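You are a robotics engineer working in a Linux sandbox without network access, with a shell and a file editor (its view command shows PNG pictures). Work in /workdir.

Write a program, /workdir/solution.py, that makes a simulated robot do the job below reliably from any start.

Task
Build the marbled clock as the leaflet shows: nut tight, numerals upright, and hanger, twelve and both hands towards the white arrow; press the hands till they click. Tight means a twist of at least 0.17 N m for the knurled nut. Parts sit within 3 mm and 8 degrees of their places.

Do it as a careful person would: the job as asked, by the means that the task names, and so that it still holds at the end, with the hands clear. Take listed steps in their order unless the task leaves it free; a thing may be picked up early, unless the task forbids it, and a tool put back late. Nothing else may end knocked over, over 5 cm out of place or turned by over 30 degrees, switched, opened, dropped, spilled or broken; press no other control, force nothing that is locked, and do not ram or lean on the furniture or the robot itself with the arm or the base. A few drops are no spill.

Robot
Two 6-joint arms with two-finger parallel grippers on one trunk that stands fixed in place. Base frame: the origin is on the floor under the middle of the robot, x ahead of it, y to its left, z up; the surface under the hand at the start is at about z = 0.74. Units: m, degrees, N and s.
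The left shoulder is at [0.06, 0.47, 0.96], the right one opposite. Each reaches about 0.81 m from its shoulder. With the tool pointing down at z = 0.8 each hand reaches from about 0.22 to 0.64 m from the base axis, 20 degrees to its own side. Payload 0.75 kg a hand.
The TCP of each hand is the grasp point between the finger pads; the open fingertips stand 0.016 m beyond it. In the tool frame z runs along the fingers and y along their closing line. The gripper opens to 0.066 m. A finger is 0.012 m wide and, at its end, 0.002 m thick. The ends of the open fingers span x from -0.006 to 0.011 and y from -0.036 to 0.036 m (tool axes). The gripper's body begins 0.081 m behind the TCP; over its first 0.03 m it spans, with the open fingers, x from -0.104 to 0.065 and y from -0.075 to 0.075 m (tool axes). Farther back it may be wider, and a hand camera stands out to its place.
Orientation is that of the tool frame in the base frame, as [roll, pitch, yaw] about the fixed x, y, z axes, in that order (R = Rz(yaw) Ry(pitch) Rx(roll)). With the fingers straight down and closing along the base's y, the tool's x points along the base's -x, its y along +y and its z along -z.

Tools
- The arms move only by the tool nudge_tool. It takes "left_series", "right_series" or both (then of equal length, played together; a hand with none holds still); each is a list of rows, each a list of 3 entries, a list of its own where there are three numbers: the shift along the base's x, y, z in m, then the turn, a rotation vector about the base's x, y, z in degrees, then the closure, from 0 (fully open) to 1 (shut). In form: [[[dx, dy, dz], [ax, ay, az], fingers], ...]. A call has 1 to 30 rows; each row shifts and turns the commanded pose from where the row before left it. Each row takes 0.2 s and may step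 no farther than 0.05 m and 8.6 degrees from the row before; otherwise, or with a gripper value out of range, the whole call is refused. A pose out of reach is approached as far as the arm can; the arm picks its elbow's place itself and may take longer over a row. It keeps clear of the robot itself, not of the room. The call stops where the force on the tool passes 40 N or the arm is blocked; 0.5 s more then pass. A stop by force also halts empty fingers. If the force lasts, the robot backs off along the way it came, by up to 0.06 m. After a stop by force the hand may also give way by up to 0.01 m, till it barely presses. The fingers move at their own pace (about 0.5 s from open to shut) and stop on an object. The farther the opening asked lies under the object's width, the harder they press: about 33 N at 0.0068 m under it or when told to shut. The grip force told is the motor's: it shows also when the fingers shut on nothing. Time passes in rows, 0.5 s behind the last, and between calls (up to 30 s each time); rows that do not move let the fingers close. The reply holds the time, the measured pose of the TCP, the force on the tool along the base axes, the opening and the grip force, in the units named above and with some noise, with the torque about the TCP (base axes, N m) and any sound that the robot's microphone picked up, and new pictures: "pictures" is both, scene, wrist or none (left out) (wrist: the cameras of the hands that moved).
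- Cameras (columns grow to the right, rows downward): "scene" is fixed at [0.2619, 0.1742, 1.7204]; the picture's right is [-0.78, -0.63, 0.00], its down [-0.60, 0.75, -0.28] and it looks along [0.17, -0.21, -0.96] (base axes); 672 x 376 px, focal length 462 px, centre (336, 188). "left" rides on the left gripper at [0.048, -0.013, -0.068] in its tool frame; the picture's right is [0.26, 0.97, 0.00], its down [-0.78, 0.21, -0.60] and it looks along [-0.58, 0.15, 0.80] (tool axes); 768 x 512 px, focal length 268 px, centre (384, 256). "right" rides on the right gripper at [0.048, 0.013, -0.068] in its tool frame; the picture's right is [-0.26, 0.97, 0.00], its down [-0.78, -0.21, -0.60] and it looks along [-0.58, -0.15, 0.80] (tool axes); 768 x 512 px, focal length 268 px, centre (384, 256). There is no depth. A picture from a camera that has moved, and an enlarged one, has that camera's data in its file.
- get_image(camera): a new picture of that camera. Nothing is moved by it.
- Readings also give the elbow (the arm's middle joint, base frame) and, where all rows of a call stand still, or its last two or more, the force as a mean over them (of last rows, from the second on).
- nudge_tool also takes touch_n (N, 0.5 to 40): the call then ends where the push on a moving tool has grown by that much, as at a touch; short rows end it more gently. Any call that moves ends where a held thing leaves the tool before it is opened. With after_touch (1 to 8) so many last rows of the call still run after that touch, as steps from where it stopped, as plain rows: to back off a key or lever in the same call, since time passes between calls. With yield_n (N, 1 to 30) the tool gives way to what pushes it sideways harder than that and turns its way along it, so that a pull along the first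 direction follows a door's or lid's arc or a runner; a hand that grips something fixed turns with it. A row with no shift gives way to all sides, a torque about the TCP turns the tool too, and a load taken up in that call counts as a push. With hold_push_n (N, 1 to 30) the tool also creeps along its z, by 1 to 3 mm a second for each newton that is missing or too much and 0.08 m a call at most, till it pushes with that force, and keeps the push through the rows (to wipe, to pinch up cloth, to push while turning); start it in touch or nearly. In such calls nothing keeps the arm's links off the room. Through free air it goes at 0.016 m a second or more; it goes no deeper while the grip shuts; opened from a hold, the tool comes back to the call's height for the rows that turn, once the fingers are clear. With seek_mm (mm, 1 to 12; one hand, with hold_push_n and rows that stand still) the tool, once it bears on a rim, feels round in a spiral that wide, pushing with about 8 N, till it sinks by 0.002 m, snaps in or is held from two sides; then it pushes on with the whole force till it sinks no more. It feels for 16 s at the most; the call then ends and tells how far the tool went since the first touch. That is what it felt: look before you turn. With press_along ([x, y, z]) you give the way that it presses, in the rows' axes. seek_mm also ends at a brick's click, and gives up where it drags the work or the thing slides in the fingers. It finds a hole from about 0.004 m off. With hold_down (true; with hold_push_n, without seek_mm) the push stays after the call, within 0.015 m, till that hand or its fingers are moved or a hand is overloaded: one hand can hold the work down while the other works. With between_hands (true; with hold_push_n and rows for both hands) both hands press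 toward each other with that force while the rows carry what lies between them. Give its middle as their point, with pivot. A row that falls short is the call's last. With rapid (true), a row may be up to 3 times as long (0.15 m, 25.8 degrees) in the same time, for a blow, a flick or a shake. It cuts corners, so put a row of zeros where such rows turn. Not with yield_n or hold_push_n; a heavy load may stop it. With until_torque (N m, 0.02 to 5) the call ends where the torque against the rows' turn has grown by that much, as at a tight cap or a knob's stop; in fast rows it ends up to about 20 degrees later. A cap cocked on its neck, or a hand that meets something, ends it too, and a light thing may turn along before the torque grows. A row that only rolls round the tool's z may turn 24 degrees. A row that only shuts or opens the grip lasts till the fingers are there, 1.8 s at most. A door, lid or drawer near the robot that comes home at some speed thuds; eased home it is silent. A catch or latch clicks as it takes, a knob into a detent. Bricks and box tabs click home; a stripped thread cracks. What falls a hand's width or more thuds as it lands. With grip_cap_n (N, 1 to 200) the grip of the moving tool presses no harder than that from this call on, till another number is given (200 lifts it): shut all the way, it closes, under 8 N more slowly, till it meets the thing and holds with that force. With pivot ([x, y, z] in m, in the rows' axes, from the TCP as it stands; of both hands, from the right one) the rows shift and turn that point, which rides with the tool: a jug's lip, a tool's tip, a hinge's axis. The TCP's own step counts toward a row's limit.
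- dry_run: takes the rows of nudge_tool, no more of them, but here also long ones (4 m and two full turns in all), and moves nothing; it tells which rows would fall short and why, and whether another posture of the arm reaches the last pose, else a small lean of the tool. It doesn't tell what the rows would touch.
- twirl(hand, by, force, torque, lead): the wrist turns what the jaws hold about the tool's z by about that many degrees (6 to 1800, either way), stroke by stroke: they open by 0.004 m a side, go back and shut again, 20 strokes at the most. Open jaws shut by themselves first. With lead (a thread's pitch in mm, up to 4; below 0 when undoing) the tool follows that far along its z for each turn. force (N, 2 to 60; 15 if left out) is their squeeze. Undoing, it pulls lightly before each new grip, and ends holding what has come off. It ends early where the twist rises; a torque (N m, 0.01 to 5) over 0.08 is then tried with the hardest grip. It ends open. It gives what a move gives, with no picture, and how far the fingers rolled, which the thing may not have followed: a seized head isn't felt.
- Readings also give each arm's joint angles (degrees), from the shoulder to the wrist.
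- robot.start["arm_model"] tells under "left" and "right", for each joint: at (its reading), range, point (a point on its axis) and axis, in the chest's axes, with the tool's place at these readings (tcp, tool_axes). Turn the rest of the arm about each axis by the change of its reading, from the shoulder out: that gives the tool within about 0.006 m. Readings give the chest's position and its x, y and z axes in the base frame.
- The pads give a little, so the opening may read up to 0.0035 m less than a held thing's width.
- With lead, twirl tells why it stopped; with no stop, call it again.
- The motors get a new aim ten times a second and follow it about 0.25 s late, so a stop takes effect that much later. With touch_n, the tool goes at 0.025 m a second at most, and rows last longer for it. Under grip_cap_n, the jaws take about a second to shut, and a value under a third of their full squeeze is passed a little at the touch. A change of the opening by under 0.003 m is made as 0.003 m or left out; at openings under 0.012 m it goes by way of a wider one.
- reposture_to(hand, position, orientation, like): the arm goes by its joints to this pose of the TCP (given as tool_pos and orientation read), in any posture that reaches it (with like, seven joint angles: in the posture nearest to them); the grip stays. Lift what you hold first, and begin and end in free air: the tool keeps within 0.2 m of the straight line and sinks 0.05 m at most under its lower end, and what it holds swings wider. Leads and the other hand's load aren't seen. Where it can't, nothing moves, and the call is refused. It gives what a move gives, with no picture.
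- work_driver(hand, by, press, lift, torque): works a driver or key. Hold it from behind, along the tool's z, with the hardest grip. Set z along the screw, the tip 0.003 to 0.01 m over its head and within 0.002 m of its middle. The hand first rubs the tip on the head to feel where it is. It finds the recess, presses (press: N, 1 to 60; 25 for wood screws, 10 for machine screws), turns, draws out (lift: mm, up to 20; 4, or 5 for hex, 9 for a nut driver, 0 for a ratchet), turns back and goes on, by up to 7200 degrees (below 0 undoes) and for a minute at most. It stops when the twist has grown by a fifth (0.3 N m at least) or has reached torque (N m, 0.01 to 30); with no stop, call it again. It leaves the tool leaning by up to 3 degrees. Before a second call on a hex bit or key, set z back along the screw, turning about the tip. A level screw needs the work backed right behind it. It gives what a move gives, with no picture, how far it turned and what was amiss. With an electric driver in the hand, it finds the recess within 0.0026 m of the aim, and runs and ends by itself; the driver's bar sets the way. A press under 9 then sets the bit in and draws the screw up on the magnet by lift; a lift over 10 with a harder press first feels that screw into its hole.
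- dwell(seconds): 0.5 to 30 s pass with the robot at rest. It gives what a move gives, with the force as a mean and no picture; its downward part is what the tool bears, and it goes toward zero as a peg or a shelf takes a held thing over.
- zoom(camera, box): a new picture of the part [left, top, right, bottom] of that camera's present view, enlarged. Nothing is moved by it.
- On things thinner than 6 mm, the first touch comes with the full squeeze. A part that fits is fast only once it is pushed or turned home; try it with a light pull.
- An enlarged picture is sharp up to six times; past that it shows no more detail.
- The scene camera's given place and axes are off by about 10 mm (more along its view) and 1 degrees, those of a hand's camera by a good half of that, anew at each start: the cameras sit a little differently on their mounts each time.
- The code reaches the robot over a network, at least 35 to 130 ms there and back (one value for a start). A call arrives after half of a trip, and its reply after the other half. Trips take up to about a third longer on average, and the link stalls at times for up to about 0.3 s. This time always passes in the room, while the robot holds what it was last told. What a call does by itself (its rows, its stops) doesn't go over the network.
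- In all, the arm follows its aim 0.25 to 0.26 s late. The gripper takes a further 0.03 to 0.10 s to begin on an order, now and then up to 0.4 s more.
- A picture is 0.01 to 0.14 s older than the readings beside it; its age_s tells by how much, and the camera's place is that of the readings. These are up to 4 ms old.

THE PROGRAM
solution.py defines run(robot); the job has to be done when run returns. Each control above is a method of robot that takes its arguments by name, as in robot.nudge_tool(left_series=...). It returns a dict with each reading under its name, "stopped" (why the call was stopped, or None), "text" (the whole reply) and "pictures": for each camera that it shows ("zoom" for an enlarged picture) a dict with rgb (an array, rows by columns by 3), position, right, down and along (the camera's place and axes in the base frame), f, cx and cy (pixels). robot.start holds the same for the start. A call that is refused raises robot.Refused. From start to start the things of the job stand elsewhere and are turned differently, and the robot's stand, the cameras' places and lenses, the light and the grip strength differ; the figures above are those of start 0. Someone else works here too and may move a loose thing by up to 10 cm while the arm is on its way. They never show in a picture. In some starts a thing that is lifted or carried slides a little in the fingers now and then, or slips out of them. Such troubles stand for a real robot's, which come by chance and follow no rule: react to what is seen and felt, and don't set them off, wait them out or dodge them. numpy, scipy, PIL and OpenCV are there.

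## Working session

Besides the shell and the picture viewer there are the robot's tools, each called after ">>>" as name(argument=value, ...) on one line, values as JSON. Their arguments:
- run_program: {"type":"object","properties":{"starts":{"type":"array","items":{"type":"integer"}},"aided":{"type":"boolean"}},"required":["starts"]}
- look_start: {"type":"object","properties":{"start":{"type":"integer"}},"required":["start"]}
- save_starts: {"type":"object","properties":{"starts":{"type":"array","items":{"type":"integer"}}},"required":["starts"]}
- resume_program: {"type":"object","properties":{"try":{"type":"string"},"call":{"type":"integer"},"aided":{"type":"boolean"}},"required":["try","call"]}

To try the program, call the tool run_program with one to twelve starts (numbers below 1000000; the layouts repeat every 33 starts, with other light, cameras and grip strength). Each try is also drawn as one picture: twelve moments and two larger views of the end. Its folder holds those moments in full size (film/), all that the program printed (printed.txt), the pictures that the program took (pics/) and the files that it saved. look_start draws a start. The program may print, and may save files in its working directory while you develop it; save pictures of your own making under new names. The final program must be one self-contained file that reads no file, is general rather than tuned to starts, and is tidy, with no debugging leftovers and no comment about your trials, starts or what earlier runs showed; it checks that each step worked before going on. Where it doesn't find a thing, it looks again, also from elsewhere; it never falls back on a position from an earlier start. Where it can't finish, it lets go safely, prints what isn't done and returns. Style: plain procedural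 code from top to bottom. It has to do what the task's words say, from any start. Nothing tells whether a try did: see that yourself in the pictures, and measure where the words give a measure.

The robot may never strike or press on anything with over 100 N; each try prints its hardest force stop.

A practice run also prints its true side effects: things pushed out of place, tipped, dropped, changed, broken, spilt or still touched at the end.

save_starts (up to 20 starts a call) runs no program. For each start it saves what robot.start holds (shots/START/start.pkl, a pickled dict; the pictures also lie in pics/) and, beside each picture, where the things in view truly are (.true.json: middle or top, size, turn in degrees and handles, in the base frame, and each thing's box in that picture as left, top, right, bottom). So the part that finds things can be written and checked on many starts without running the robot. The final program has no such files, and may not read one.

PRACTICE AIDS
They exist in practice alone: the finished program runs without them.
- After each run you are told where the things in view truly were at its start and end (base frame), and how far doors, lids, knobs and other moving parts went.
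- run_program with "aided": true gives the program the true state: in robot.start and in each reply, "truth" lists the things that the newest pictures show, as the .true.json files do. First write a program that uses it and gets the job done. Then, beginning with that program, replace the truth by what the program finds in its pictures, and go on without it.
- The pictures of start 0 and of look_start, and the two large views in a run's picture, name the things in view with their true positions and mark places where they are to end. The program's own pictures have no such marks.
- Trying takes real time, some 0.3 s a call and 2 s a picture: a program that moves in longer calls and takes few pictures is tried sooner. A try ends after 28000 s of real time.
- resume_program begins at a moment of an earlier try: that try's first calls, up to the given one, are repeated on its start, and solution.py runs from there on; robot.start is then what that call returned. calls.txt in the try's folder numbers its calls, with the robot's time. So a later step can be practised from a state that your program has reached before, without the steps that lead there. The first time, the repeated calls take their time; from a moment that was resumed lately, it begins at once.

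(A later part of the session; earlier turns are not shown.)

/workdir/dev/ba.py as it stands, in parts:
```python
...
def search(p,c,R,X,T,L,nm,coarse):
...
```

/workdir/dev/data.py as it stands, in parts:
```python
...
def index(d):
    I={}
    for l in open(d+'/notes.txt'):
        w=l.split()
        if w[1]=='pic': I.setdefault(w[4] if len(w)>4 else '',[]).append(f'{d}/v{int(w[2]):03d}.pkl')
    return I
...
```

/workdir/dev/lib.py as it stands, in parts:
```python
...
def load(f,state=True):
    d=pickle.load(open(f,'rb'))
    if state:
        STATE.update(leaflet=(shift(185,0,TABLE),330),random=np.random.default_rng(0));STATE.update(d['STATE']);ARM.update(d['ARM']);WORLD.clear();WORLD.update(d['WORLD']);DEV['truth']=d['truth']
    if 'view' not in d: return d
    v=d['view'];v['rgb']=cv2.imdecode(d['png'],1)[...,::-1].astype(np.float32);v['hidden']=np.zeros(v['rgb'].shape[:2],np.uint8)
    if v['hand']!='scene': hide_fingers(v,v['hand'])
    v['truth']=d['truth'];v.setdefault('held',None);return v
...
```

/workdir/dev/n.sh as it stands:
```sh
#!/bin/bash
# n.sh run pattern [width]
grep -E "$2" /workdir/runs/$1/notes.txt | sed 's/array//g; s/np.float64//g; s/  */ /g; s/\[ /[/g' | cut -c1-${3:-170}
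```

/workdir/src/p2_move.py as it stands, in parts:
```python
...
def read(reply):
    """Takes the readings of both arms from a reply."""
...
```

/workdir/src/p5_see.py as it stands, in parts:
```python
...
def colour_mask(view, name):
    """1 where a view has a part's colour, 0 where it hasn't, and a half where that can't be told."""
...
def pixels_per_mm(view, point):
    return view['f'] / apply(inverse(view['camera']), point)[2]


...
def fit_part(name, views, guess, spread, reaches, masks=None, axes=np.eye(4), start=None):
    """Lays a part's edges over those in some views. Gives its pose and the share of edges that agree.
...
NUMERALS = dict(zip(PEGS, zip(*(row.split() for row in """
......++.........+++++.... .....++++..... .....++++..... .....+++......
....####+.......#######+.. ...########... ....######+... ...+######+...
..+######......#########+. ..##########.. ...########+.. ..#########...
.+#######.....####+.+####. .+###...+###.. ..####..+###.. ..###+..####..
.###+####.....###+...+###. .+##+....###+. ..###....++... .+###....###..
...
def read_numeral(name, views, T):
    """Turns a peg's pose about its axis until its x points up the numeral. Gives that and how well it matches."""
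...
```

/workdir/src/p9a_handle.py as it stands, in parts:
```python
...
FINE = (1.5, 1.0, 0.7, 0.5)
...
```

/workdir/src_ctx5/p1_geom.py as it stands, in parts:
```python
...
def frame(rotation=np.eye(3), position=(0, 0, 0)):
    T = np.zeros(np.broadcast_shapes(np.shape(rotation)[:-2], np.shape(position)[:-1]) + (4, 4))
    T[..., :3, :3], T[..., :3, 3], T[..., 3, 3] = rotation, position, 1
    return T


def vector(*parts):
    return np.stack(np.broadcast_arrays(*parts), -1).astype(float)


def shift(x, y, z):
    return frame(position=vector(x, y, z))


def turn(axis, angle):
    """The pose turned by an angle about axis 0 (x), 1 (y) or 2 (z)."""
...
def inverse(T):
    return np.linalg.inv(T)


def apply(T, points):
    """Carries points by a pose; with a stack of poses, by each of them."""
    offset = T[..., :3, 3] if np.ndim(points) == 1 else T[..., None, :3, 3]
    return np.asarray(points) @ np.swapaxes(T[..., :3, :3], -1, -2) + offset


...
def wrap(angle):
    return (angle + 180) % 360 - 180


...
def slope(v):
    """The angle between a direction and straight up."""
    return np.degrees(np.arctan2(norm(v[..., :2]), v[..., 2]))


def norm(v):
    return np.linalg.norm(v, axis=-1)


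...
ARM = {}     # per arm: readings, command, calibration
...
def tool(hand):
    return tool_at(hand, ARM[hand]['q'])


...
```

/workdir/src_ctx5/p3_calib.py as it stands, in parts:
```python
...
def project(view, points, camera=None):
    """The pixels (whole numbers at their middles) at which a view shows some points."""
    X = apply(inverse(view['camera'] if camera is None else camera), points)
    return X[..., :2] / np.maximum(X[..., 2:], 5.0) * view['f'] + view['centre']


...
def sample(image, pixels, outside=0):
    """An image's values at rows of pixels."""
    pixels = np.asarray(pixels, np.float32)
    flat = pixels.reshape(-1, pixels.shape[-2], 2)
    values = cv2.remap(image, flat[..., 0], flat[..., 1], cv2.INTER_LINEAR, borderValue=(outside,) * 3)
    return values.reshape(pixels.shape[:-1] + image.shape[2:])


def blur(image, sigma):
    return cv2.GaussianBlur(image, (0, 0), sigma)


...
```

```bash
cd /workdir && cat dev/show.py dev/lib.py; cat src/p3_calib.py
```

```text
exec(open('/workdir/dev/lib.py').read())
# show.py rundir ncols scale ids...
d=sys.argv[1];ids=[]
for a in sys.argv[4:]:
    p=[int(x) for x in a.split(':')];ids+=p if len(p)==1 else list(range(p[0],p[1]+1,p[2] if len(p)>2 else 1))
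sc=float(sys.argv[3])
save('a.png',tile([label(cv2.resize(load(f'{d}/v{i:03d}.pkl')['rgb'],None,fx=sc,fy=sc,interpolation=cv2.INTER_AREA),i) for i in ids if os.path.exists(f'{d}/v{i:03d}.pkl')],int(sys.argv[2])))
import glob, os, sys, json
exec(''.join(open(f).read() for f in sorted(glob.glob('/workdir/src/p[0-9]*.py'))+['/workdir/src/dev_hooks.py']))
VERB=[False]
def note(*a):
    if VERB[0]: print(*[round(float(x), 2) if isinstance(x, (float, np.floating)) else x for x in a])
def load(f,state=True):
    d=pickle.load(open(f,'rb'))
    if state:
        STATE.update(leaflet=(shift(185,0,TABLE),330),random=np.random.default_rng(0));STATE.update(d['STATE']);ARM.update(d['ARM']);WORLD.clear();WORLD.update(d['WORLD']);DEV['truth']=d['truth']
    if 'view' not in d: return d
    v=d['view'];v['rgb']=cv2.imdecode(d['png'],1)[...,::-1].astype(np.float32);v['hidden']=np.zeros(v['rgb'].shape[:2],np.uint8)
    if v['hand']!='scene': hide_fingers(v,v['hand'])
    v['truth']=d['truth'];v.setdefault('held',None);return v
def save(f,im): cv2.imwrite('/workdir/pics/'+f,np.clip(im,0,255).astype(np.uint8)[...,::-1])
def tile(ims,nc,sc=1):
    h=max(i.shape[0] for i in ims);w=max(i.shape[1] for i in ims)
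    W=np.zeros((h*((len(ims)+nc-1)//nc),w*nc,3),np.float32)
    for k,i in enumerate(ims): W[k//nc*h:k//nc*h+i.shape[0],k%nc*w:k%nc*w+i.shape[1]]=i if i.ndim==3 else i[...,None]
    return W if sc==1 else cv2.resize(W,None,fx=sc,fy=sc,interpolation=cv2.INTER_AREA if sc<1 else cv2.INTER_CUBIC)
def dots(im,uv,col=(255,0,255),r=1.0,k=1):
    for u,v in np.reshape(uv,(-1,2)):
        if abs(u)<3000 and abs(v)<3000: cv2.circle(im,(int(((u+.5)*k-.5)*16),int(((v+.5)*k-.5)*16)),int(r*16),col,-1,cv2.LINE_AA,4)
    return im
def label(im,t,col=(255,255,0)):
    im=np.ascontiguousarray(np.clip(im,0,255).astype(np.uint8));cv2.putText(im,str(t),(3,14),0,0.45,(0,0,0),3,cv2.LINE_AA);cv2.putText(im,str(t),(3,14),0,0.45,col,1,cv2.LINE_AA);return im
def flat(view,T,x0,x1,y0,y1,k=8,grid=5):
    """resample the plane z=0 of frame T; x to the right, y up"""
    xs=x0+(np.arange((x1-x0)*k)+.5)/k;ys=y1-(np.arange((y1-y0)*k)+.5)/k
    X=np.stack(np.broadcast_arrays(xs[None,:],ys[:,None],0.),-1)
    im=np.ascontiguousarray(np.clip(sample(view['rgb'],project(view,apply(T,X))),0,255).astype(np.uint8))
    if grid:
        o=im.copy()
        for x in range(int(np.ceil(x0/grid))*grid,x1,grid):
            cv2.line(o,(int((x-x0)*k),0),(int((x-x0)*k),9999),(0,255,255),1)
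            if x%(2*grid)==0: cv2.putText(im,str(x),(int((x-x0)*k)+1,10),0,.35,(255,255,0),1);cv2.putText(o,str(x),(int((x-x0)*k)+1,10),0,.35,(255,255,0),1)
        for y in range(int(np.ceil(y0/grid))*grid,y1,grid):
            cv2.line(o,(0,int((y1-y)*k)),(9999,int((y1-y)*k)),(0,255,255),1)
            if y%(2*grid)==0: cv2.putText(im,str(y),(0,int((y1-y)*k)-1),0,.35,(255,255,0),1);cv2.putText(o,str(y),(0,int((y1-y)*k)-1),0,.35,(255,255,0),1)
        im=cv2.addWeighted(im,.65,o,.35,0)
    return im

def draw(view,name,T,size=200,mm=None,mask=None):
    """crop about a part with its model's edges"""
    k=pixels_per_mm(view,T[:3,3]);mm=mm or (70 if PARTS[name]['kind'] in('plate','pointer') else 42)
    c=project(view,apply(T,np.vstack(PARTS[name]['bodies']).max(0)/2+np.vstack(PARTS[name]['bodies']).min(0)/2));z=size/(mm*k)
    M=np.array([[z,0,size/2-z*c[0]],[0,z,size/2-z*c[1]]])
    src=view['rgb'] if mask is None else view['rgb']*(.4+.6*mask[...,None])
    im=np.ascontiguousarray(cv2.warpAffine(blur(src,max(.01,.4/z)),M,(size,size)).astype(np.uint8))
    cam=inverse(T)@view['camera'];P=np.vstack([outline(view,PARTS[name]['bodies'],cam,1.5*k)[0],face_rims(name,cam[:3,3])[::2,:3]])
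    dots(im,project(view,P,cam)*z+M[:,2],(255,0,255),.7)
    dots(im,project(view,np.array([[6,0,PARTS[name]['half']]]),cam)*z+M[:,2],(0,0,255),2)
    return im


# ---------------------------------------------------------------- pictures

def camera_pose(picture):
    """The camera's pose in the base frame, as the picture gives it."""
    axes = np.array([picture['right'], picture['down'], picture['along']]).T
    return frame(Rotation.from_matrix(axes).as_matrix(), np.array(picture['position']) * 1000)


def project(view, points, camera=None):
    """The pixels (whole numbers at their middles) at which a view shows some points."""
    X = apply(inverse(view['camera'] if camera is None else camera), points)
    return X[..., :2] / np.maximum(X[..., 2:], 5.0) * view['f'] + view['centre']


def on_level(view, pixels, z):
    """The points at height z that a view shows at some pixels."""
    pixels = (np.asarray(pixels, float) - view['centre']) / view['f']
    rays = np.concatenate([pixels, np.ones_like(pixels[..., :1])], -1) @ view['camera'][:3, :3].T
    eye = view['camera'][:3, 3]
    return eye + rays * (z - eye[2]) / np.minimum(rays[..., 2:], -0.05)


def sample(image, pixels, outside=0):
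    """An image's values at rows of pixels."""
    pixels = np.asarray(pixels, np.float32)
    flat = pixels.reshape(-1, pixels.shape[-2], 2)
    values = cv2.remap(image, flat[..., 0], flat[..., 1], cv2.INTER_LINEAR, borderValue=(outside,) * 3)
    return values.reshape(pixels.shape[:-1] + image.shape[2:])


def blur(image, sigma):
    return cv2.GaussianBlur(image, (0, 0), sigma)


def paint(mask, pixels, value=1):
    """Fills the convex hull of some pixels."""
    corners = np.round(np.clip(pixels, -20000, 20000) * 16).astype(np.int32)
    cv2.fillConvexPoly(mask, cv2.convexHull(corners), value, shift=4)


def grown(mask, radius):
    disc = cv2.getStructuringElement(cv2.MORPH_ELLIPSE, (2 * radius + 1, 2 * radius + 1))
    return cv2.dilate(mask.astype(np.uint8), disc) > 0


def make_view(picture, camera, gains=1.0):
    return {'rgb': np.minimum(picture['rgb'] * gains, 255).astype(np.float32), 'f': picture['f'], 'camera': camera,
            'centre': np.array([picture['cx'], picture['cy']]) - 0.5,
            'hidden': np.zeros(picture['rgb'].shape[:2], np.uint8)}


def hide_fingers(view, hand):
    """Marks the part of a hand's view that its own fingers cover."""
    view['hidden'][:] = 0
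    for side in (1, -1):
        hull = finger_hull(ARM[hand]['opening'], side, 75)
        hull[4:] += [[dx, side * dy, 0] for dx in (-3, 3) for dy in (-2, 2)]
        root = (FINGER_ROOT + [0, ARM[hand]['opening'] / 2, 0]) * [1, side, 1]
        for part in (hull, root):
            paint(view['hidden'], project(view, part, ARM[hand]['mount']))
    view['hidden'] = grown(view['hidden'], int(view['f'] / 110)).astype(np.uint8)


def snap(hand, box=None):
    """A new picture of a hand's camera, or an enlarged part of one, placed by the arm's calibration."""
    arm = ARM[hand]
    if box is None:
        reply = STATE['robot'].get_image(camera=hand)
    else:
        reply = STATE['robot'].zoom(camera=hand, box=box)
    picture = reply['pictures'][hand if box is None else 'zoom']
    arm['q'] = backward(hand, camera_pose(picture) @ inverse(arm['given_mount']))
    view = make_view(picture, tool(hand) @ arm['mount'], arm['gains'])
    view.update(hand=hand, q=arm['q'], held=arm['holds'])
    hide_fingers(view, hand)
    keep(view, reply)  #DEV
    return view


def ramp(x, zero, one):
    return np.clip((x - zero) / (one - zero), 0, 1)


def chroma(rgb):
    """The logarithms of red and of blue over green; shade doesn't change them."""
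    logs = np.log(rgb + 8)
    return logs[..., 0] - logs[..., 1], logs[..., 2] - logs[..., 1]


def greenness(rgb):
    """1 on the board, 0 on whatever is grey, brown or blue."""
    red, blue = chroma(rgb)
    return ramp(red + blue, -0.14, -0.26) * ramp(red, 0.05, 0.0) * ramp(blue, -0.02, -0.07)


def blueness(rgb):
    return np.clip(((rgb[..., 2] - rgb[..., 0]) / (rgb.sum(-1) + 30) - 0.04) / 0.04, 0, 1) * (rgb[..., 2] > rgb[..., 1])


def darkness(rgb):
    return np.clip((105 - rgb.max(-1)) / 30, 0, 1)


# ---------------------------------------------------------------- fitting models to pictures

def solve_pose(misfit, x, prior, scale, rounds=3):
    """Robust Gauss-Newton steps for a small vector with a prior about zero.

    Gives the vector and the information that the misfits hold about it.
    """
    for _ in range(rounds):
        r = misfit(x)
        J = np.array([(misfit(x + 0.02 * e) - r) / 0.02 for e in np.eye(len(x))]).T
        weights = 1 / (1 + (r / scale) ** 2) / (2 * scale) ** 2
        information = J.T @ (J * weights[:, None])
        x = x - np.linalg.solve(information + prior, J.T @ (r * weights) + prior @ x)
    return x, information


def match_regions(image, known, pixels_for, wanted, x, prior, sigmas):
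    """Shifts a model until a 0..1 image has the wanted values at its points, from blurred to sharp."""
    for sigma in sigmas:
        weight = blur(known.astype(np.float32), sigma)
        soft = blur((image * known).astype(np.float32), sigma) / np.maximum(weight, 0.02)
        for _ in range(3):
            seen = sample(weight, pixels_for(x)) > 0.6
            x, _ = solve_pose(lambda v: (sample(soft, pixels_for(v)) - wanted(sigma, x))[seen], x, prior, 0.3, 1)
    return x


def search_edges(view, pixels, normals, reach, image=None):
    """Looks along the normals for the strongest edge, or for the steepest fall of a 0..1 image.

    Gives the edges' pixels and which of them were found.
    """
    offsets = np.arange(-reach - 2.5, reach + 2.6, 0.5)
    lines = pixels[:, None] + offsets[:, None] * normals[:, None]
    if image is None:
        strength = norm(ndimage.gaussian_filter1d(sample(view['rgb'], lines), 1.0, axis=1, order=1)) / 4
    else:
        strength = -ndimage.gaussian_filter1d(sample(image, lines), 1.6, axis=1, order=1) / 0.05
    strength *= 1 - 0.3 * (offsets / offsets[0]) ** 2
    strength[sample(view['hidden'], lines, 1) > 0] = 0
    strength[:, :4] = strength[:, -4:] = 0
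    best = np.clip(strength.argmax(1), 1, len(offsets) - 2)
    a, b, c = (strength[np.arange(len(best)), best + k] for k in (-1, 0, 1))
    offset = offsets[best] + 0.25 * np.clip((a - c) / np.minimum(a - 2 * b + c, -1e-6), -2, 2)
    return pixels + offset[:, None] * normals, (b > 1) & (a > 0) & (c > 0)


def outline(view, hulls, camera, spacing=3.0):
    """Points on the outline of some convex bodies as a camera sees them, and the outward normals there."""
    shadows = [project(view, hull, camera).astype(np.float32) for hull in hulls]
    orders = [cv2.convexHull(shadow, returnPoints=False).ravel() for shadow in shadows]
    points, normals = [], []
    for hull, shadow, order in zip(hulls, shadows, orders):
        closed = np.r_[order, order[0]]
        sides = np.diff(shadow[closed], axis=0)
        ends = np.r_[0, np.cumsum(norm(sides) + 1e-6)]
        along = np.arange(spacing / 2, ends[-1], max(spacing, ends[-1] / 150))
        k = np.searchsorted(ends, along) - 1
        t = ((along - ends[k]) / (ends[k + 1] - ends[k]))[:, None]
        X = hull[closed[k]] * (1 - t) + hull[closed[k + 1]] * t
        n = np.c_[sides[k, 1], -sides[k, 0]] / (norm(sides[k])[:, None] + 1e-6)
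        beside = project(view, X, camera) + 1.5 * n
        free = np.ones(len(X), bool)
        for other, other_order in zip(shadows, orders):
            if other is not shadow:
                corners = other[other_order]
                e = np.roll(corners, -1, 0) - corners
                out = ((beside[:, None] - corners) * np.c_[e[:, 1], -e[:, 0]]).sum(-1) / (norm(e) + 1e-6)
                free &= out.max(1) > 0.5
        points.append(X[free])
        normals.append(n[free])
    return np.vstack(points), np.vstack(normals)


# ---------------------------------------------------------------- the board and the arms' calibration

TABLE, BOARD, RACK_TOP, POST_TOP, SHAFT_TOP = 740.0, 752.0, 762.1, 773.1, 807.0
FACE_RADIUS, FACE_THICKNESS, FACE_TOP, SOCKET_RADIUS, SOCKET_HALF = 80.0, 8.0, 782.0, 62.0, 4.2


def rim(corners, spacing, hole=False):
    """Points along the upper edge of a level polygon, each with the direction of the open side."""
    points, outward = [], []
    for a, b in zip(corners, np.roll(corners, -1, 0)):
        count = max(1, int(norm(b - a) / spacing))
        for t in (np.arange(count) + 1) / (count + 1):
            points.append(a + (b - a) * t)
            outward.append(np.cross(b - a, [0, 0, -1 if hole else 1]) / norm(b - a))
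    return np.hstack([points, outward])


def round_rim(radius, z, count, x=0.0, y=0.0, hole=False):
    return np.hstack([ring(radius, z, count, x, y), ring(-1 if hole else 1, 0, count)])


BOARD_RIM = rim(rectangle(-159.5, 159.5, -299.5, 299.5, BOARD), 9)
RACK_RIMS = np.vstack(
    [rim(rectangle(6, 34, -283, -123, RACK_TOP), 6)]
    + [rim(rectangle(15.3, 24.7, -144.7 - 42 * i, -135.3 - 42 * i, RACK_TOP), 3, True) for i in range(4)])
CRADLE_RIMS = np.vstack(
    [[p for p in rim(rectangle(-45, 45, -45, 45, 764.5), 4) if abs(p[:2]).min() < 34]]
    + [round_rim(8, POST_TOP, 16, x, y) for x in (-46.7, 46.7) for y in (-46.7, 46.7)])
FACE_RIM = round_rim(FACE_RADIUS, 0, 120)
SOCKET_RIMS = np.vstack([rim(apply(turn(2, a) @ shift(SOCKET_RADIUS, 0, 0), rectangle(
    -SOCKET_HALF, SOCKET_HALF, -SOCKET_HALF, SOCKET_HALF, 0)), 2, True) for a in (0, 90, 180, 270)])

# The spread of an arm's errors: stand, joints, tool, and the rest that changes from pose to pose.
ERROR_SPREAD = np.array([25] * 2 + [5] + [0.3] * 3 + [2.5] * 6 + [0.7] * 3 + [0.6] * 3 + [0.5] * 3 + [0.15] * 3)


def moved_rims(rims, T):
    return np.hstack([apply(T, rims[:, :3]), rims[:, 3:] @ T[:3, :3].T])


def rim_normals(view, rims, camera):
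    ahead = rims[:, :3] + 0.1 * np.cross(rims[:, 3:], [0, 0, 1])
    along = project(view, ahead, camera) - project(view, rims[:, :3], camera)
    return np.c_[along[:, 1], -along[:, 0]] / (norm(along)[:, None] + 1e-9)


def rim_edges(view, rims, camera, reach, image=None):
    """Finds the rims that a camera sees clear of their own side walls: points, pixels and normals."""
    X, outward = rims[:, :3], rims[:, 3:]
    pixels, normals = project(view, X, camera), rim_normals(view, rims, camera)
    sight = camera[:3, 3] - X
    wall = (sight * outward).sum(1) / sight[:, 2] ** 2 * 8 * view['f']
    edges, found = search_edges(view, pixels, normals, reach, image)
    found &= ((wall < 0) | (wall > reach + 2.5) | (image is not None)) & (sight @ camera[:3, 2] < -20)
    return X[found], edges[found], normals[found]


def fixed_edges(view, camera, reach):
    """Finds the edges whose places on the board are known at this stage."""
    fixtures = RACK_RIMS if STATE['face_on'] else np.vstack([RACK_RIMS, CRADLE_RIMS])
    found = (rim_edges(view, BOARD_RIM, camera, reach, (view['rgb'][..., 1] - view['rgb'][..., 0]) / 30),
             rim_edges(view, fixtures, camera, reach))
    return [np.vstack(both) for both in zip(*found)]


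def match_board(view, camera_for, prior, sigmas):
    """Lays the board roughly over the green of a picture."""
    xs, ys = np.arange(-220, 221, 8.0), np.arange(-360, 361, 8.0)
    X = np.stack(np.broadcast_arrays(xs[:, None], ys[None, :], BOARD), -1)
    x, y = X[..., 0], X[..., 1]
    green = (abs(x) < 160) & (abs(y) < 300) & (np.maximum(abs(x), abs(y)) > 48)
    green &= (abs(x - 20) > 14) | (abs(y + 203) > 80)
    known = (view['hidden'] == 0) & (darkness(view['rgb']) < 0.5)

    def wanted(sigma, v):
        eye = camera_for(v)[:3, 3]
        face = eye + (np.array([0, 205, 786]) - eye) * (eye[2] - BOARD) / (eye[2] - 786)
        model = green & (np.hypot(x - face[0], y - face[1]) > FACE_RADIUS * (eye[2] - BOARD) / (eye[2] - 786))
        return blur(model.astype(np.float32), sigma * (eye[2] - BOARD) / view['f'] / 8)

    return match_regions(greenness(view['rgb']), known, lambda v: project(view, X, camera_for(v)), wanted,
                         np.zeros(len(prior)), prior, sigmas)


def find_board(pictures):
    """Places the green board roughly, from what all cameras show of the table."""
    xs, ys = np.arange(0, 900, 10.0), np.arange(-700, 800, 10.0)
    X = vector(xs[None, :], ys[:, None], BOARD)
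    votes = np.zeros(X.shape[:2], np.float32)
    for camera, picture in pictures.items():
        view = make_view(picture, camera_pose(picture))
        rgb = blur(view['rgb'], 1.5)
        vote = (2 * greenness(rgb) - 1) * (1 - darkness(rgb)) * (1 - blueness(rgb))
        votes += sample(vote, project(view, X)) * (1.0 if camera == 'scene' else 0.3)
    choices = []
    for angle in np.arange(-20, 21, 1.0):
        x, y, _ = np.moveaxis(apply(turn(2, -angle), X[35:116, 15:76] - X[75, 45]), -1, 0)
        beyond = np.maximum(abs(x) - 160, abs(y) - 300)
        pattern = np.clip(-beyond / 10, -1, 1) * (beyond < 50)
        scores = cv2.filter2D(votes, -1, pattern.astype(np.float32), borderType=cv2.BORDER_CONSTANT)
        choices.append((scores.max(), angle, X.reshape(-1, 3)[scores.argmax()]))
    score, angle, middle = max(choices, key=lambda choice: choice[0])
    note('board', score, angle, middle)  #DEV
    STATE['board_from_base'] = inverse(shift(*middle[:2], 0) @ turn(2, angle))
    return score > 900


def calibrate_mount(hand):
    """Finds where a hand's camera truly sits, from the outline of the fingers before it."""
    arm = ARM[hand]
    view = snap(hand)
    view['hidden'][:] = 0
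    dark = darkness(view['rgb'])
    hulls = [finger_hull(arm['opening'], side) for side in (1, -1)]
    long_hulls = [finger_hull(arm['opening'], side, 40) for side in (1, -1)]
    model, near = np.zeros(dark.shape, np.float32), np.zeros(dark.shape, np.uint8)
    for hull, long_hull in zip(hulls, long_hulls):
        paint(model, project(view, long_hull, arm['given_mount']))
        paint(near, project(view, hull[:4], arm['given_mount']))
    rows, columns = np.nonzero(grown(near, 45)[::3, ::3])
    pixels = np.c_[columns, rows][None] * 3.0
    rays = np.concatenate([(pixels - view['centre']) / view['f'], np.ones((1, len(rows), 1))], -1)
    X = apply(arm['given_mount'], rays * apply(inverse(arm['given_mount']), TIP)[2])
    prior = np.diag(1 / np.array([6, 6, 6, 0.3, 0.3, 0.3]) ** 2)

    def mount_for(v):
        return arm['given_mount'] @ twist(np.r_[v, np.zeros(6 - len(v))])

    v = match_regions(dark, np.ones(dark.shape, bool), lambda v: project(view, X, mount_for(v)),
                      lambda sigma, v: sample(blur(model, sigma), pixels), np.zeros(3), prior[:3, :3], (20, 10, 4))
    v = np.r_[v, 0, 0, 0]
    for reach in (6, 3, 2):
        points, normals = outline(view, hulls, mount_for(v))
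        end = points[:, 2] > -4
        points, normals = points[end], normals[end]
        edges, found = search_edges(view, project(view, points, mount_for(v)), normals, reach,
                                    -view['rgb'].mean(-1) / 100)

        def misfit(v):
            return ((project(view, points, mount_for(v)) - edges) * normals).sum(1)[found]

        v, _ = solve_pose(misfit, v, prior, reach / 6)
    note('mount', hand, v, found.mean(), np.median(abs(misfit(v))))  #DEV
    if (abs(misfit(v)) < 0.7).sum() < 0.6 * len(points):
        return False
    arm['mount'] = mount_for(v)
    return True


def balance_colours(view):
    """Sets a camera's gains so that the board has its own green and the table is grey."""
    pixels = project(view, vector(np.arange(-150, 151, 6)[None], np.arange(-290, 100, 6)[:, None], BOARD))
    colours = sample(blur(view['rgb'], 1), pixels)
    red, blue = (np.median(c) for c in chroma(colours[greenness(colours) > 0.5]))
    gains = ARM[view['hand']]['gains'] * np.exp([-0.155 - red, 0, -0.17 - blue])
    ARM[view['hand']]['gains'] = gains / gains.min()


def look(hand):
    """Takes a picture and refines the arm's calibration by the board's edges in it."""
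    view = snap(hand)
    calibrate(view)
    return view


def board_may_have_slid(distance):
    """Widens both arms' doubt of where the board lies."""
    for arm in ARM.values():
        arm['P'][:6, :6] += np.diag([distance, distance, 0, 0, 0, distance / 8]) ** 2


def calibrate(view, rough=False):
    """One step of a Kalman filter over an arm's errors; gives whether the picture fitted."""
    hand, q = view['hand'], view['q']
    arm = ARM[hand]
    fading = np.ones(24)
    fading[18:] = np.exp(-norm((q - arm['seen_at']) / [8, 8, 8, 20, 20, 30]) - 0.1)
    x = arm['x'] * fading
    P = arm['P'] * np.outer(fading, fading) + np.diag(ERROR_SPREAD ** 2 * (1 - fading ** 2))

    def offset(x):
        return untwist(inverse(expected) @ tool_at(hand, q, x) @ arm['mount'])

    def jacobian(x):
        return np.array([(offset(x + 0.05 * e) - offset(x)) / 0.05 for e in np.eye(24)]).T

    expected = tool_at(hand, q, x) @ arm['mount']
    J = jacobian(x)
    spread = J @ P @ J.T
    prior = np.linalg.inv(spread)
    doubt = np.sqrt(np.trace(spread[3:, 3:]) + np.trace(spread[:3, :3]) / 9)
    v = np.zeros(6)
    if rough:
        v = match_board(view, lambda v: expected @ twist(v), prior, (24, 12, 6, 3))
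    for reach in ((8, 5, 3, 2) if rough or doubt > 0.8 else (4, 2.5, 2)):
        X, edges, normals = fixed_edges(view, expected @ twist(v), reach)
        if len(X) < 25:
            return False

        def misfit(v):
            return ((project(view, X, expected @ twist(v)) - edges) * normals).sum(1)

        v, information = solve_pose(misfit, v, prior, reach / 5)
    share = (abs(misfit(v)) < 0.6).mean()
    note('calib', hand, len(X), share, v, v @ prior @ v)  #DEV
    if share < 0.5:
        return False
    measured = v + np.linalg.solve(information + 1e-6 * prior, prior @ v)
    noise = np.linalg.inv(information / 2 + 1e-6 * prior) + np.diag([0.1] * 3 + [0.04] * 3) ** 2
    new = x
    for _ in range(3):
        J = jacobian(new)
        gain = P @ J.T @ np.linalg.inv(J @ P @ J.T + noise)
        new = x + gain @ (measured - offset(new) - J @ (x - new))
    arm['x'], arm['P'], arm['seen_at'] = new, P - gain @ J @ P, q
    arm['errors'] = arm_errors(hand, new)
    view['camera'] = tool_at(hand, q) @ arm['mount']
    return True


def wake_up(robot):
    """Reads the start, finds the board and parks both arms."""
    STATE.clear()
    WORLD.clear()
    STATE.update(robot=robot, face_on=False, board_from_base=np.eye(4), leaflet=(shift(185, 0, TABLE), 330),
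                 random=np.random.default_rng(0))
    for hand in SIDE:
        ARM[hand] = {'x': np.zeros(24), 'P': np.diag(ERROR_SPREAD ** 2), 'seen_at': np.zeros(6), 'asked': WIDEST,
                     'parked': False, 'slack': np.zeros(6), 'lag': np.zeros(6), 'holds': None, 'gains': 1.0}
    read(robot.start)
    for hand, arm in ARM.items():
        assume_command(hand, arm['q'], False)
        arm['given_mount'] = arm['mount'] = inverse(arm['read']) @ camera_pose(robot.start['pictures'][hand])
        arm['errors'] = arm_errors(hand, arm['x'])
        arm['lens'] = {'f': robot.start['pictures'][hand]['f'], 'centre': np.array([383.5, 255.5])}
    for hand in SIDE:
        park(hand)
    found = find_board(robot.start['pictures']) or find_board(
        {camera: robot.get_image(camera=camera)['pictures'][camera] for camera in ('scene', 'left', 'right')})
    for hand, arm in ARM.items():
        arm['errors'] = arm_errors(hand, arm['x'])
    return found
```

```bash
cd /workdir && python3 dev/show.py runs/027_start12 4 0.45 147 154 162 170 179 187 195 203 211 227 235 238; dev/n.sh 027_start12 ' pic .*(check_nine|inspect_nine)' | tail -8
```

```text
1467.5 pic 239 left check_nine
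1467.5 pic 240 left check_nine
1470.3 pic 241 left check_nine
1470.3 pic 242 left check_nine
1473.7 pic 243 left inspect_nine
1473.7 pic 244 left inspect_nine
1476.3 pic 245 left inspect_nine
1476.3 pic 246 left inspect_nine
```

View /workdir/pics/a.png

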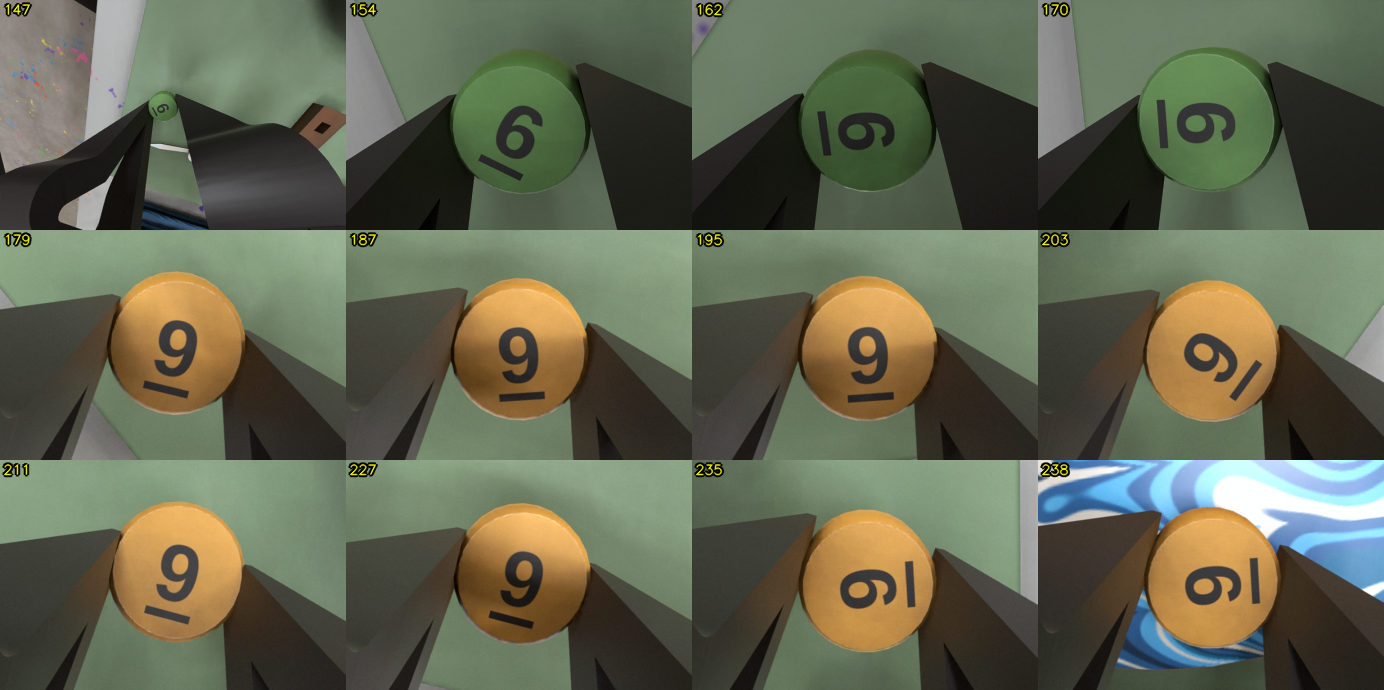

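```bash
cd /workdir && python3 dev/show.py runs/027_start12 4 0.45 239:246; dev/n.sh 027_start12 '^14[5-7]' | tail -32
```

```text
1450.7 pic 238 left held_nine
1450.7 held nine [-0.02 0.02 0.05 0.19 0.1 -0.48] outline 1.0 share 0.82 match 0.92 opening 19.6
1457.0 lower 3 wanted 0.59 height 3.15 off [0.98 0.36] F [-0.9 1.6 3.6]
1460.1 lower 4 wanted -3 height 2.15 off [0.99 0.14] F [-0.8 2.1 5.8]
1467.5 pic 239 left check_nine
1467.5 calib left 57 1.0 [-0.23 0.06 -0.18 0.04 0.03 0.02] 0.17
1467.5 face [-0.03 0.94 781.68 -0.02 -0.01 -2.14] 20 21 2 3
1467.5 pic 240 left check_nine
1470.3 pic 241 left check_nine
1470.3 calib left 66 0.97 [-0.35 0.19 -0.05 0.06 0.06 -0.01] 0.26
1470.3 face [0.16 0.8 782.25 0.04 -0.03 -5.46] 23 28 4 5
1470.3 pic 242 left check_nine
1470.3 check nine [-1.4 0.17 -0.02 0.52 -0.42 -178.87] share 0.23 match 0.42 offsets [0. 0.25]
1473.7 pic 243 left inspect_nine
1473.7 calib left 61 0.98 [-0.1 -0.04 -0.07 -0.04 0.05 -0.05] 0.22
1473.7 pic 244 left inspect_nine
1476.3 pic 245 left inspect_nine
1476.3 calib left 63 1.0 [0.08 -0.09 0. 0.01 0.06 0. ] 0.22
1476.3 pic 246 left inspect_nine
1476.3 search nine [1. 62.68 787.15] tilt 0.02 outline 1.0 share 0.83 gap 0.0 0.8 1.33
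1476.3 STEP nine False
```

View /workdir/pics/a.png

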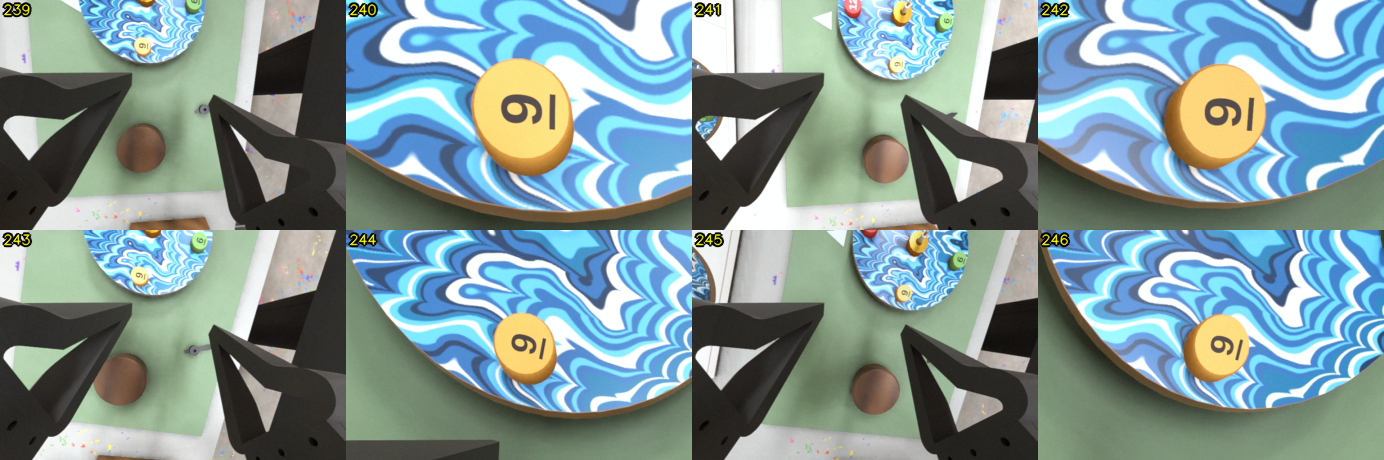

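```bash
cd /workdir && cat > dev/t_num.py <<'EOF'
exec(open('/workdir/dev/lib.py').read())
import re
def read2(name, views, T, degree):
    cells = np.array([['.+#'.index(c) for c in row.center(36, '.')] for row in NUMERALS[name]], np.float32)
    steps = 8.75 - 0.5 * np.arange(36)
    points = vector(steps[:, None], steps, 4.5)
    inside = norm(points[..., :2]) < 8.8
    points = points[inside]
    shades = np.linalg.qr(np.array([points[:, 0] ** i * points[:, 1] ** j for i in range(degree+1) for j in range(degree+1 - i)]).T)[0]
    def detail(v):
        v = v - v @ shades @ shades.T
        return v / (norm(v)[..., None] + 1e-6)
    ink = detail(blur(np.pad(cells, ((9, 4), (0, 0))), 0.7)[inside])
    views = [view for view in views if slope(apply(inverse(T), view['camera'][:3, 3]) - [0, 0, 4.5]) < 68]
    images = [np.log(blur(view['rgb'][..., 1], 0.3 * pixels_per_mm(view, T[:3, 3])) + 10) for view in views]
    def match(turns):
        poses = T @ shift(*np.indices((5, 5)).reshape(2, -1, 1) * 0.4 - 0.8, 0) @ turn(2, turns)
        return np.mean([abs(detail(sample(image, project(view, apply(poses, points)))) @ ink).max(0) for view, image in zip(views, images)], 0)
    turns = np.arange(0, 360, 6.0)
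    turns = turns[match(turns).argmax()] + np.arange(-5, 5.1, 0.5)
    scores = match(turns)
    return turns[scores.argmax()], scores.max()
for run in ('027_start12','027_start3'):
  for l in open(f'runs/{run}/notes.txt'):
    m=re.search(r'pic (\d+) (\w+) held_(six|nine|three|twelve)',l)
    if not m: continue
    v=load(f'runs/{run}/v{int(m[1]):03d}.pkl'); name=m[3]; hand=m[2]
    if v['f']<400: continue
    guess, closing = tool(hand) @ ARM[hand]['grip'], tool(hand)[:3, 1]
    views=[v]
    across = np.cross(closing, guess[:3, 2]) / norm(np.cross(closing, guess[:3, 2]))
    axes, spread = frame(np.c_[across, closing, np.cross(across, closing)]), [2.5, 0.5, 2.5, 1.5, 8, 10]
    rough, _ = fit_part(name, views, guess, spread, (5, 4, 2.5, 1.5), [colour_mask(views[0], name)], axes)
    T, share = max((fit_part(name, views, guess, spread, FINE, None, axes, start) for start in (rough, guess)), key=lambda fit: fit[1])
    twin={'three':'nine','nine':'three'}.get(name)
    print(run[4:],m[1],name,'%.2f'%share,'%.2f'%read_numeral(name,views,T)[1],*['%5.1f %.2f'%(wrap(a),s) for a,s in (read2(name,views,T,d) for d in (1,2,3))], '%.2f'%read2(twin,views,T,3)[1] if twin else '')
EOF
python3 dev/t_num.py | awk 'NR%2==0' | head -40
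```

```text
start12 111 twelve 0.89 0.99  -1.0 0.99  -1.0 0.99  -1.0 0.99 
start12 120 three 0.90 0.93  -0.5 0.97  -0.5 0.98  -0.5 0.98 0.62
start12 129 six 0.89 0.87   0.0 0.97   0.0 0.97  -0.5 0.97 
start12 138 six 0.89 0.88   1.5 0.96   1.0 0.96   1.0 0.97 
start12 154 six 0.63 0.87  -1.5 0.96  -1.5 0.95  -1.5 0.95 
start12 170 six 0.63 0.94   0.5 0.96   0.5 0.96   0.0 0.97 
start12 179 nine 0.83 0.68   0.5 0.88   1.0 0.94   1.0 0.97 0.61
start12 195 nine 0.86 0.60  -0.5 0.89  -0.5 0.92  -0.5 0.96 0.60
start12 211 nine 0.86 0.85  -0.5 0.97  -0.5 0.98  -0.5 0.98 0.63
start12 227 nine 0.79 0.56   1.5 0.84   0.0 0.88   1.0 0.91 0.59
start12 237 nine 0.85 0.93   1.5 0.97   1.5 0.97   1.5 0.98 0.61
start3 114 twelve 0.81 0.84   0.5 0.97   0.5 0.97   0.5 0.97 
start3 124 twelve 0.93 0.95  -0.5 0.98  -0.5 0.98  -0.5 0.98 
start3 126 twelve 0.89 0.97  -0.5 0.98  -0.5 0.98  -0.5 0.99 
start3 138 twelve 0.51 0.92  10.0 0.94   9.5 0.94   9.5 0.95 
start3 147 three 0.91 0.56   0.0 0.95   0.5 0.95   0.0 0.96 0.63
start3 163 three 0.92 0.75  -0.5 0.94  -0.5 0.96  -0.5 0.96 0.63
start3 179 three 0.78 0.87   0.5 0.96   0.5 0.96   0.5 0.97 0.60
start3 189 three 0.95 0.89  -0.5 0.97  -0.5 0.98  -0.5 0.99 0.61
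start3 198 three 0.73 0.94  -0.5 0.98  -0.5 0.98  -0.5 0.98 0.61
start3 201 three 0.88 0.93  -0.5 0.97  -0.5 0.97  -0.5 0.97 0.62
start3 216 six 0.59 0.92   1.0 0.96   1.0 0.95   1.5 0.96 
start3 220 six 0.60 0.93   0.0 0.97   0.0 0.96   0.0 0.97 
start3 229 six 0.89 0.70  -1.0 0.93  -0.5 0.97  -0.5 0.98 
start3 238 six 0.73 0.79  -2.5 0.93  -2.0 0.94  -2.0 0.95 
start3 248 six 0.89 0.72  -1.0 0.89  -0.5 0.97   0.0 0.98 
start3 257 six 0.47 0.92   1.5 0.97   1.5 0.97   1.5 0.97 
start3 266 nine 0.77 0.73  -0.5 0.89  -1.0 0.94  -0.5 0.96 0.56
start3 276 nine 0.95 0.80  -1.5 0.94  -1.0 0.97  -1.0 0.97 0.64
start3 285 nine 0.93 0.84  -0.5 0.97  -0.5 0.97  -0.5 0.98 0.63
start3 301 nine 0.86 0.57   1.5 0.87   1.0 0.92   1.0 0.96 0.57
start3 311 nine 0.84 0.87   1.0 0.95   1.5 0.97   1.5 0.97 0.62
start3 320 nine 0.76 0.90   0.0 0.96   0.0 0.96   0.0 0.97 0.64
start3 330 nine 0.85 0.94  -1.0 0.98  -1.0 0.98  -1.0 0.98 0.62
```

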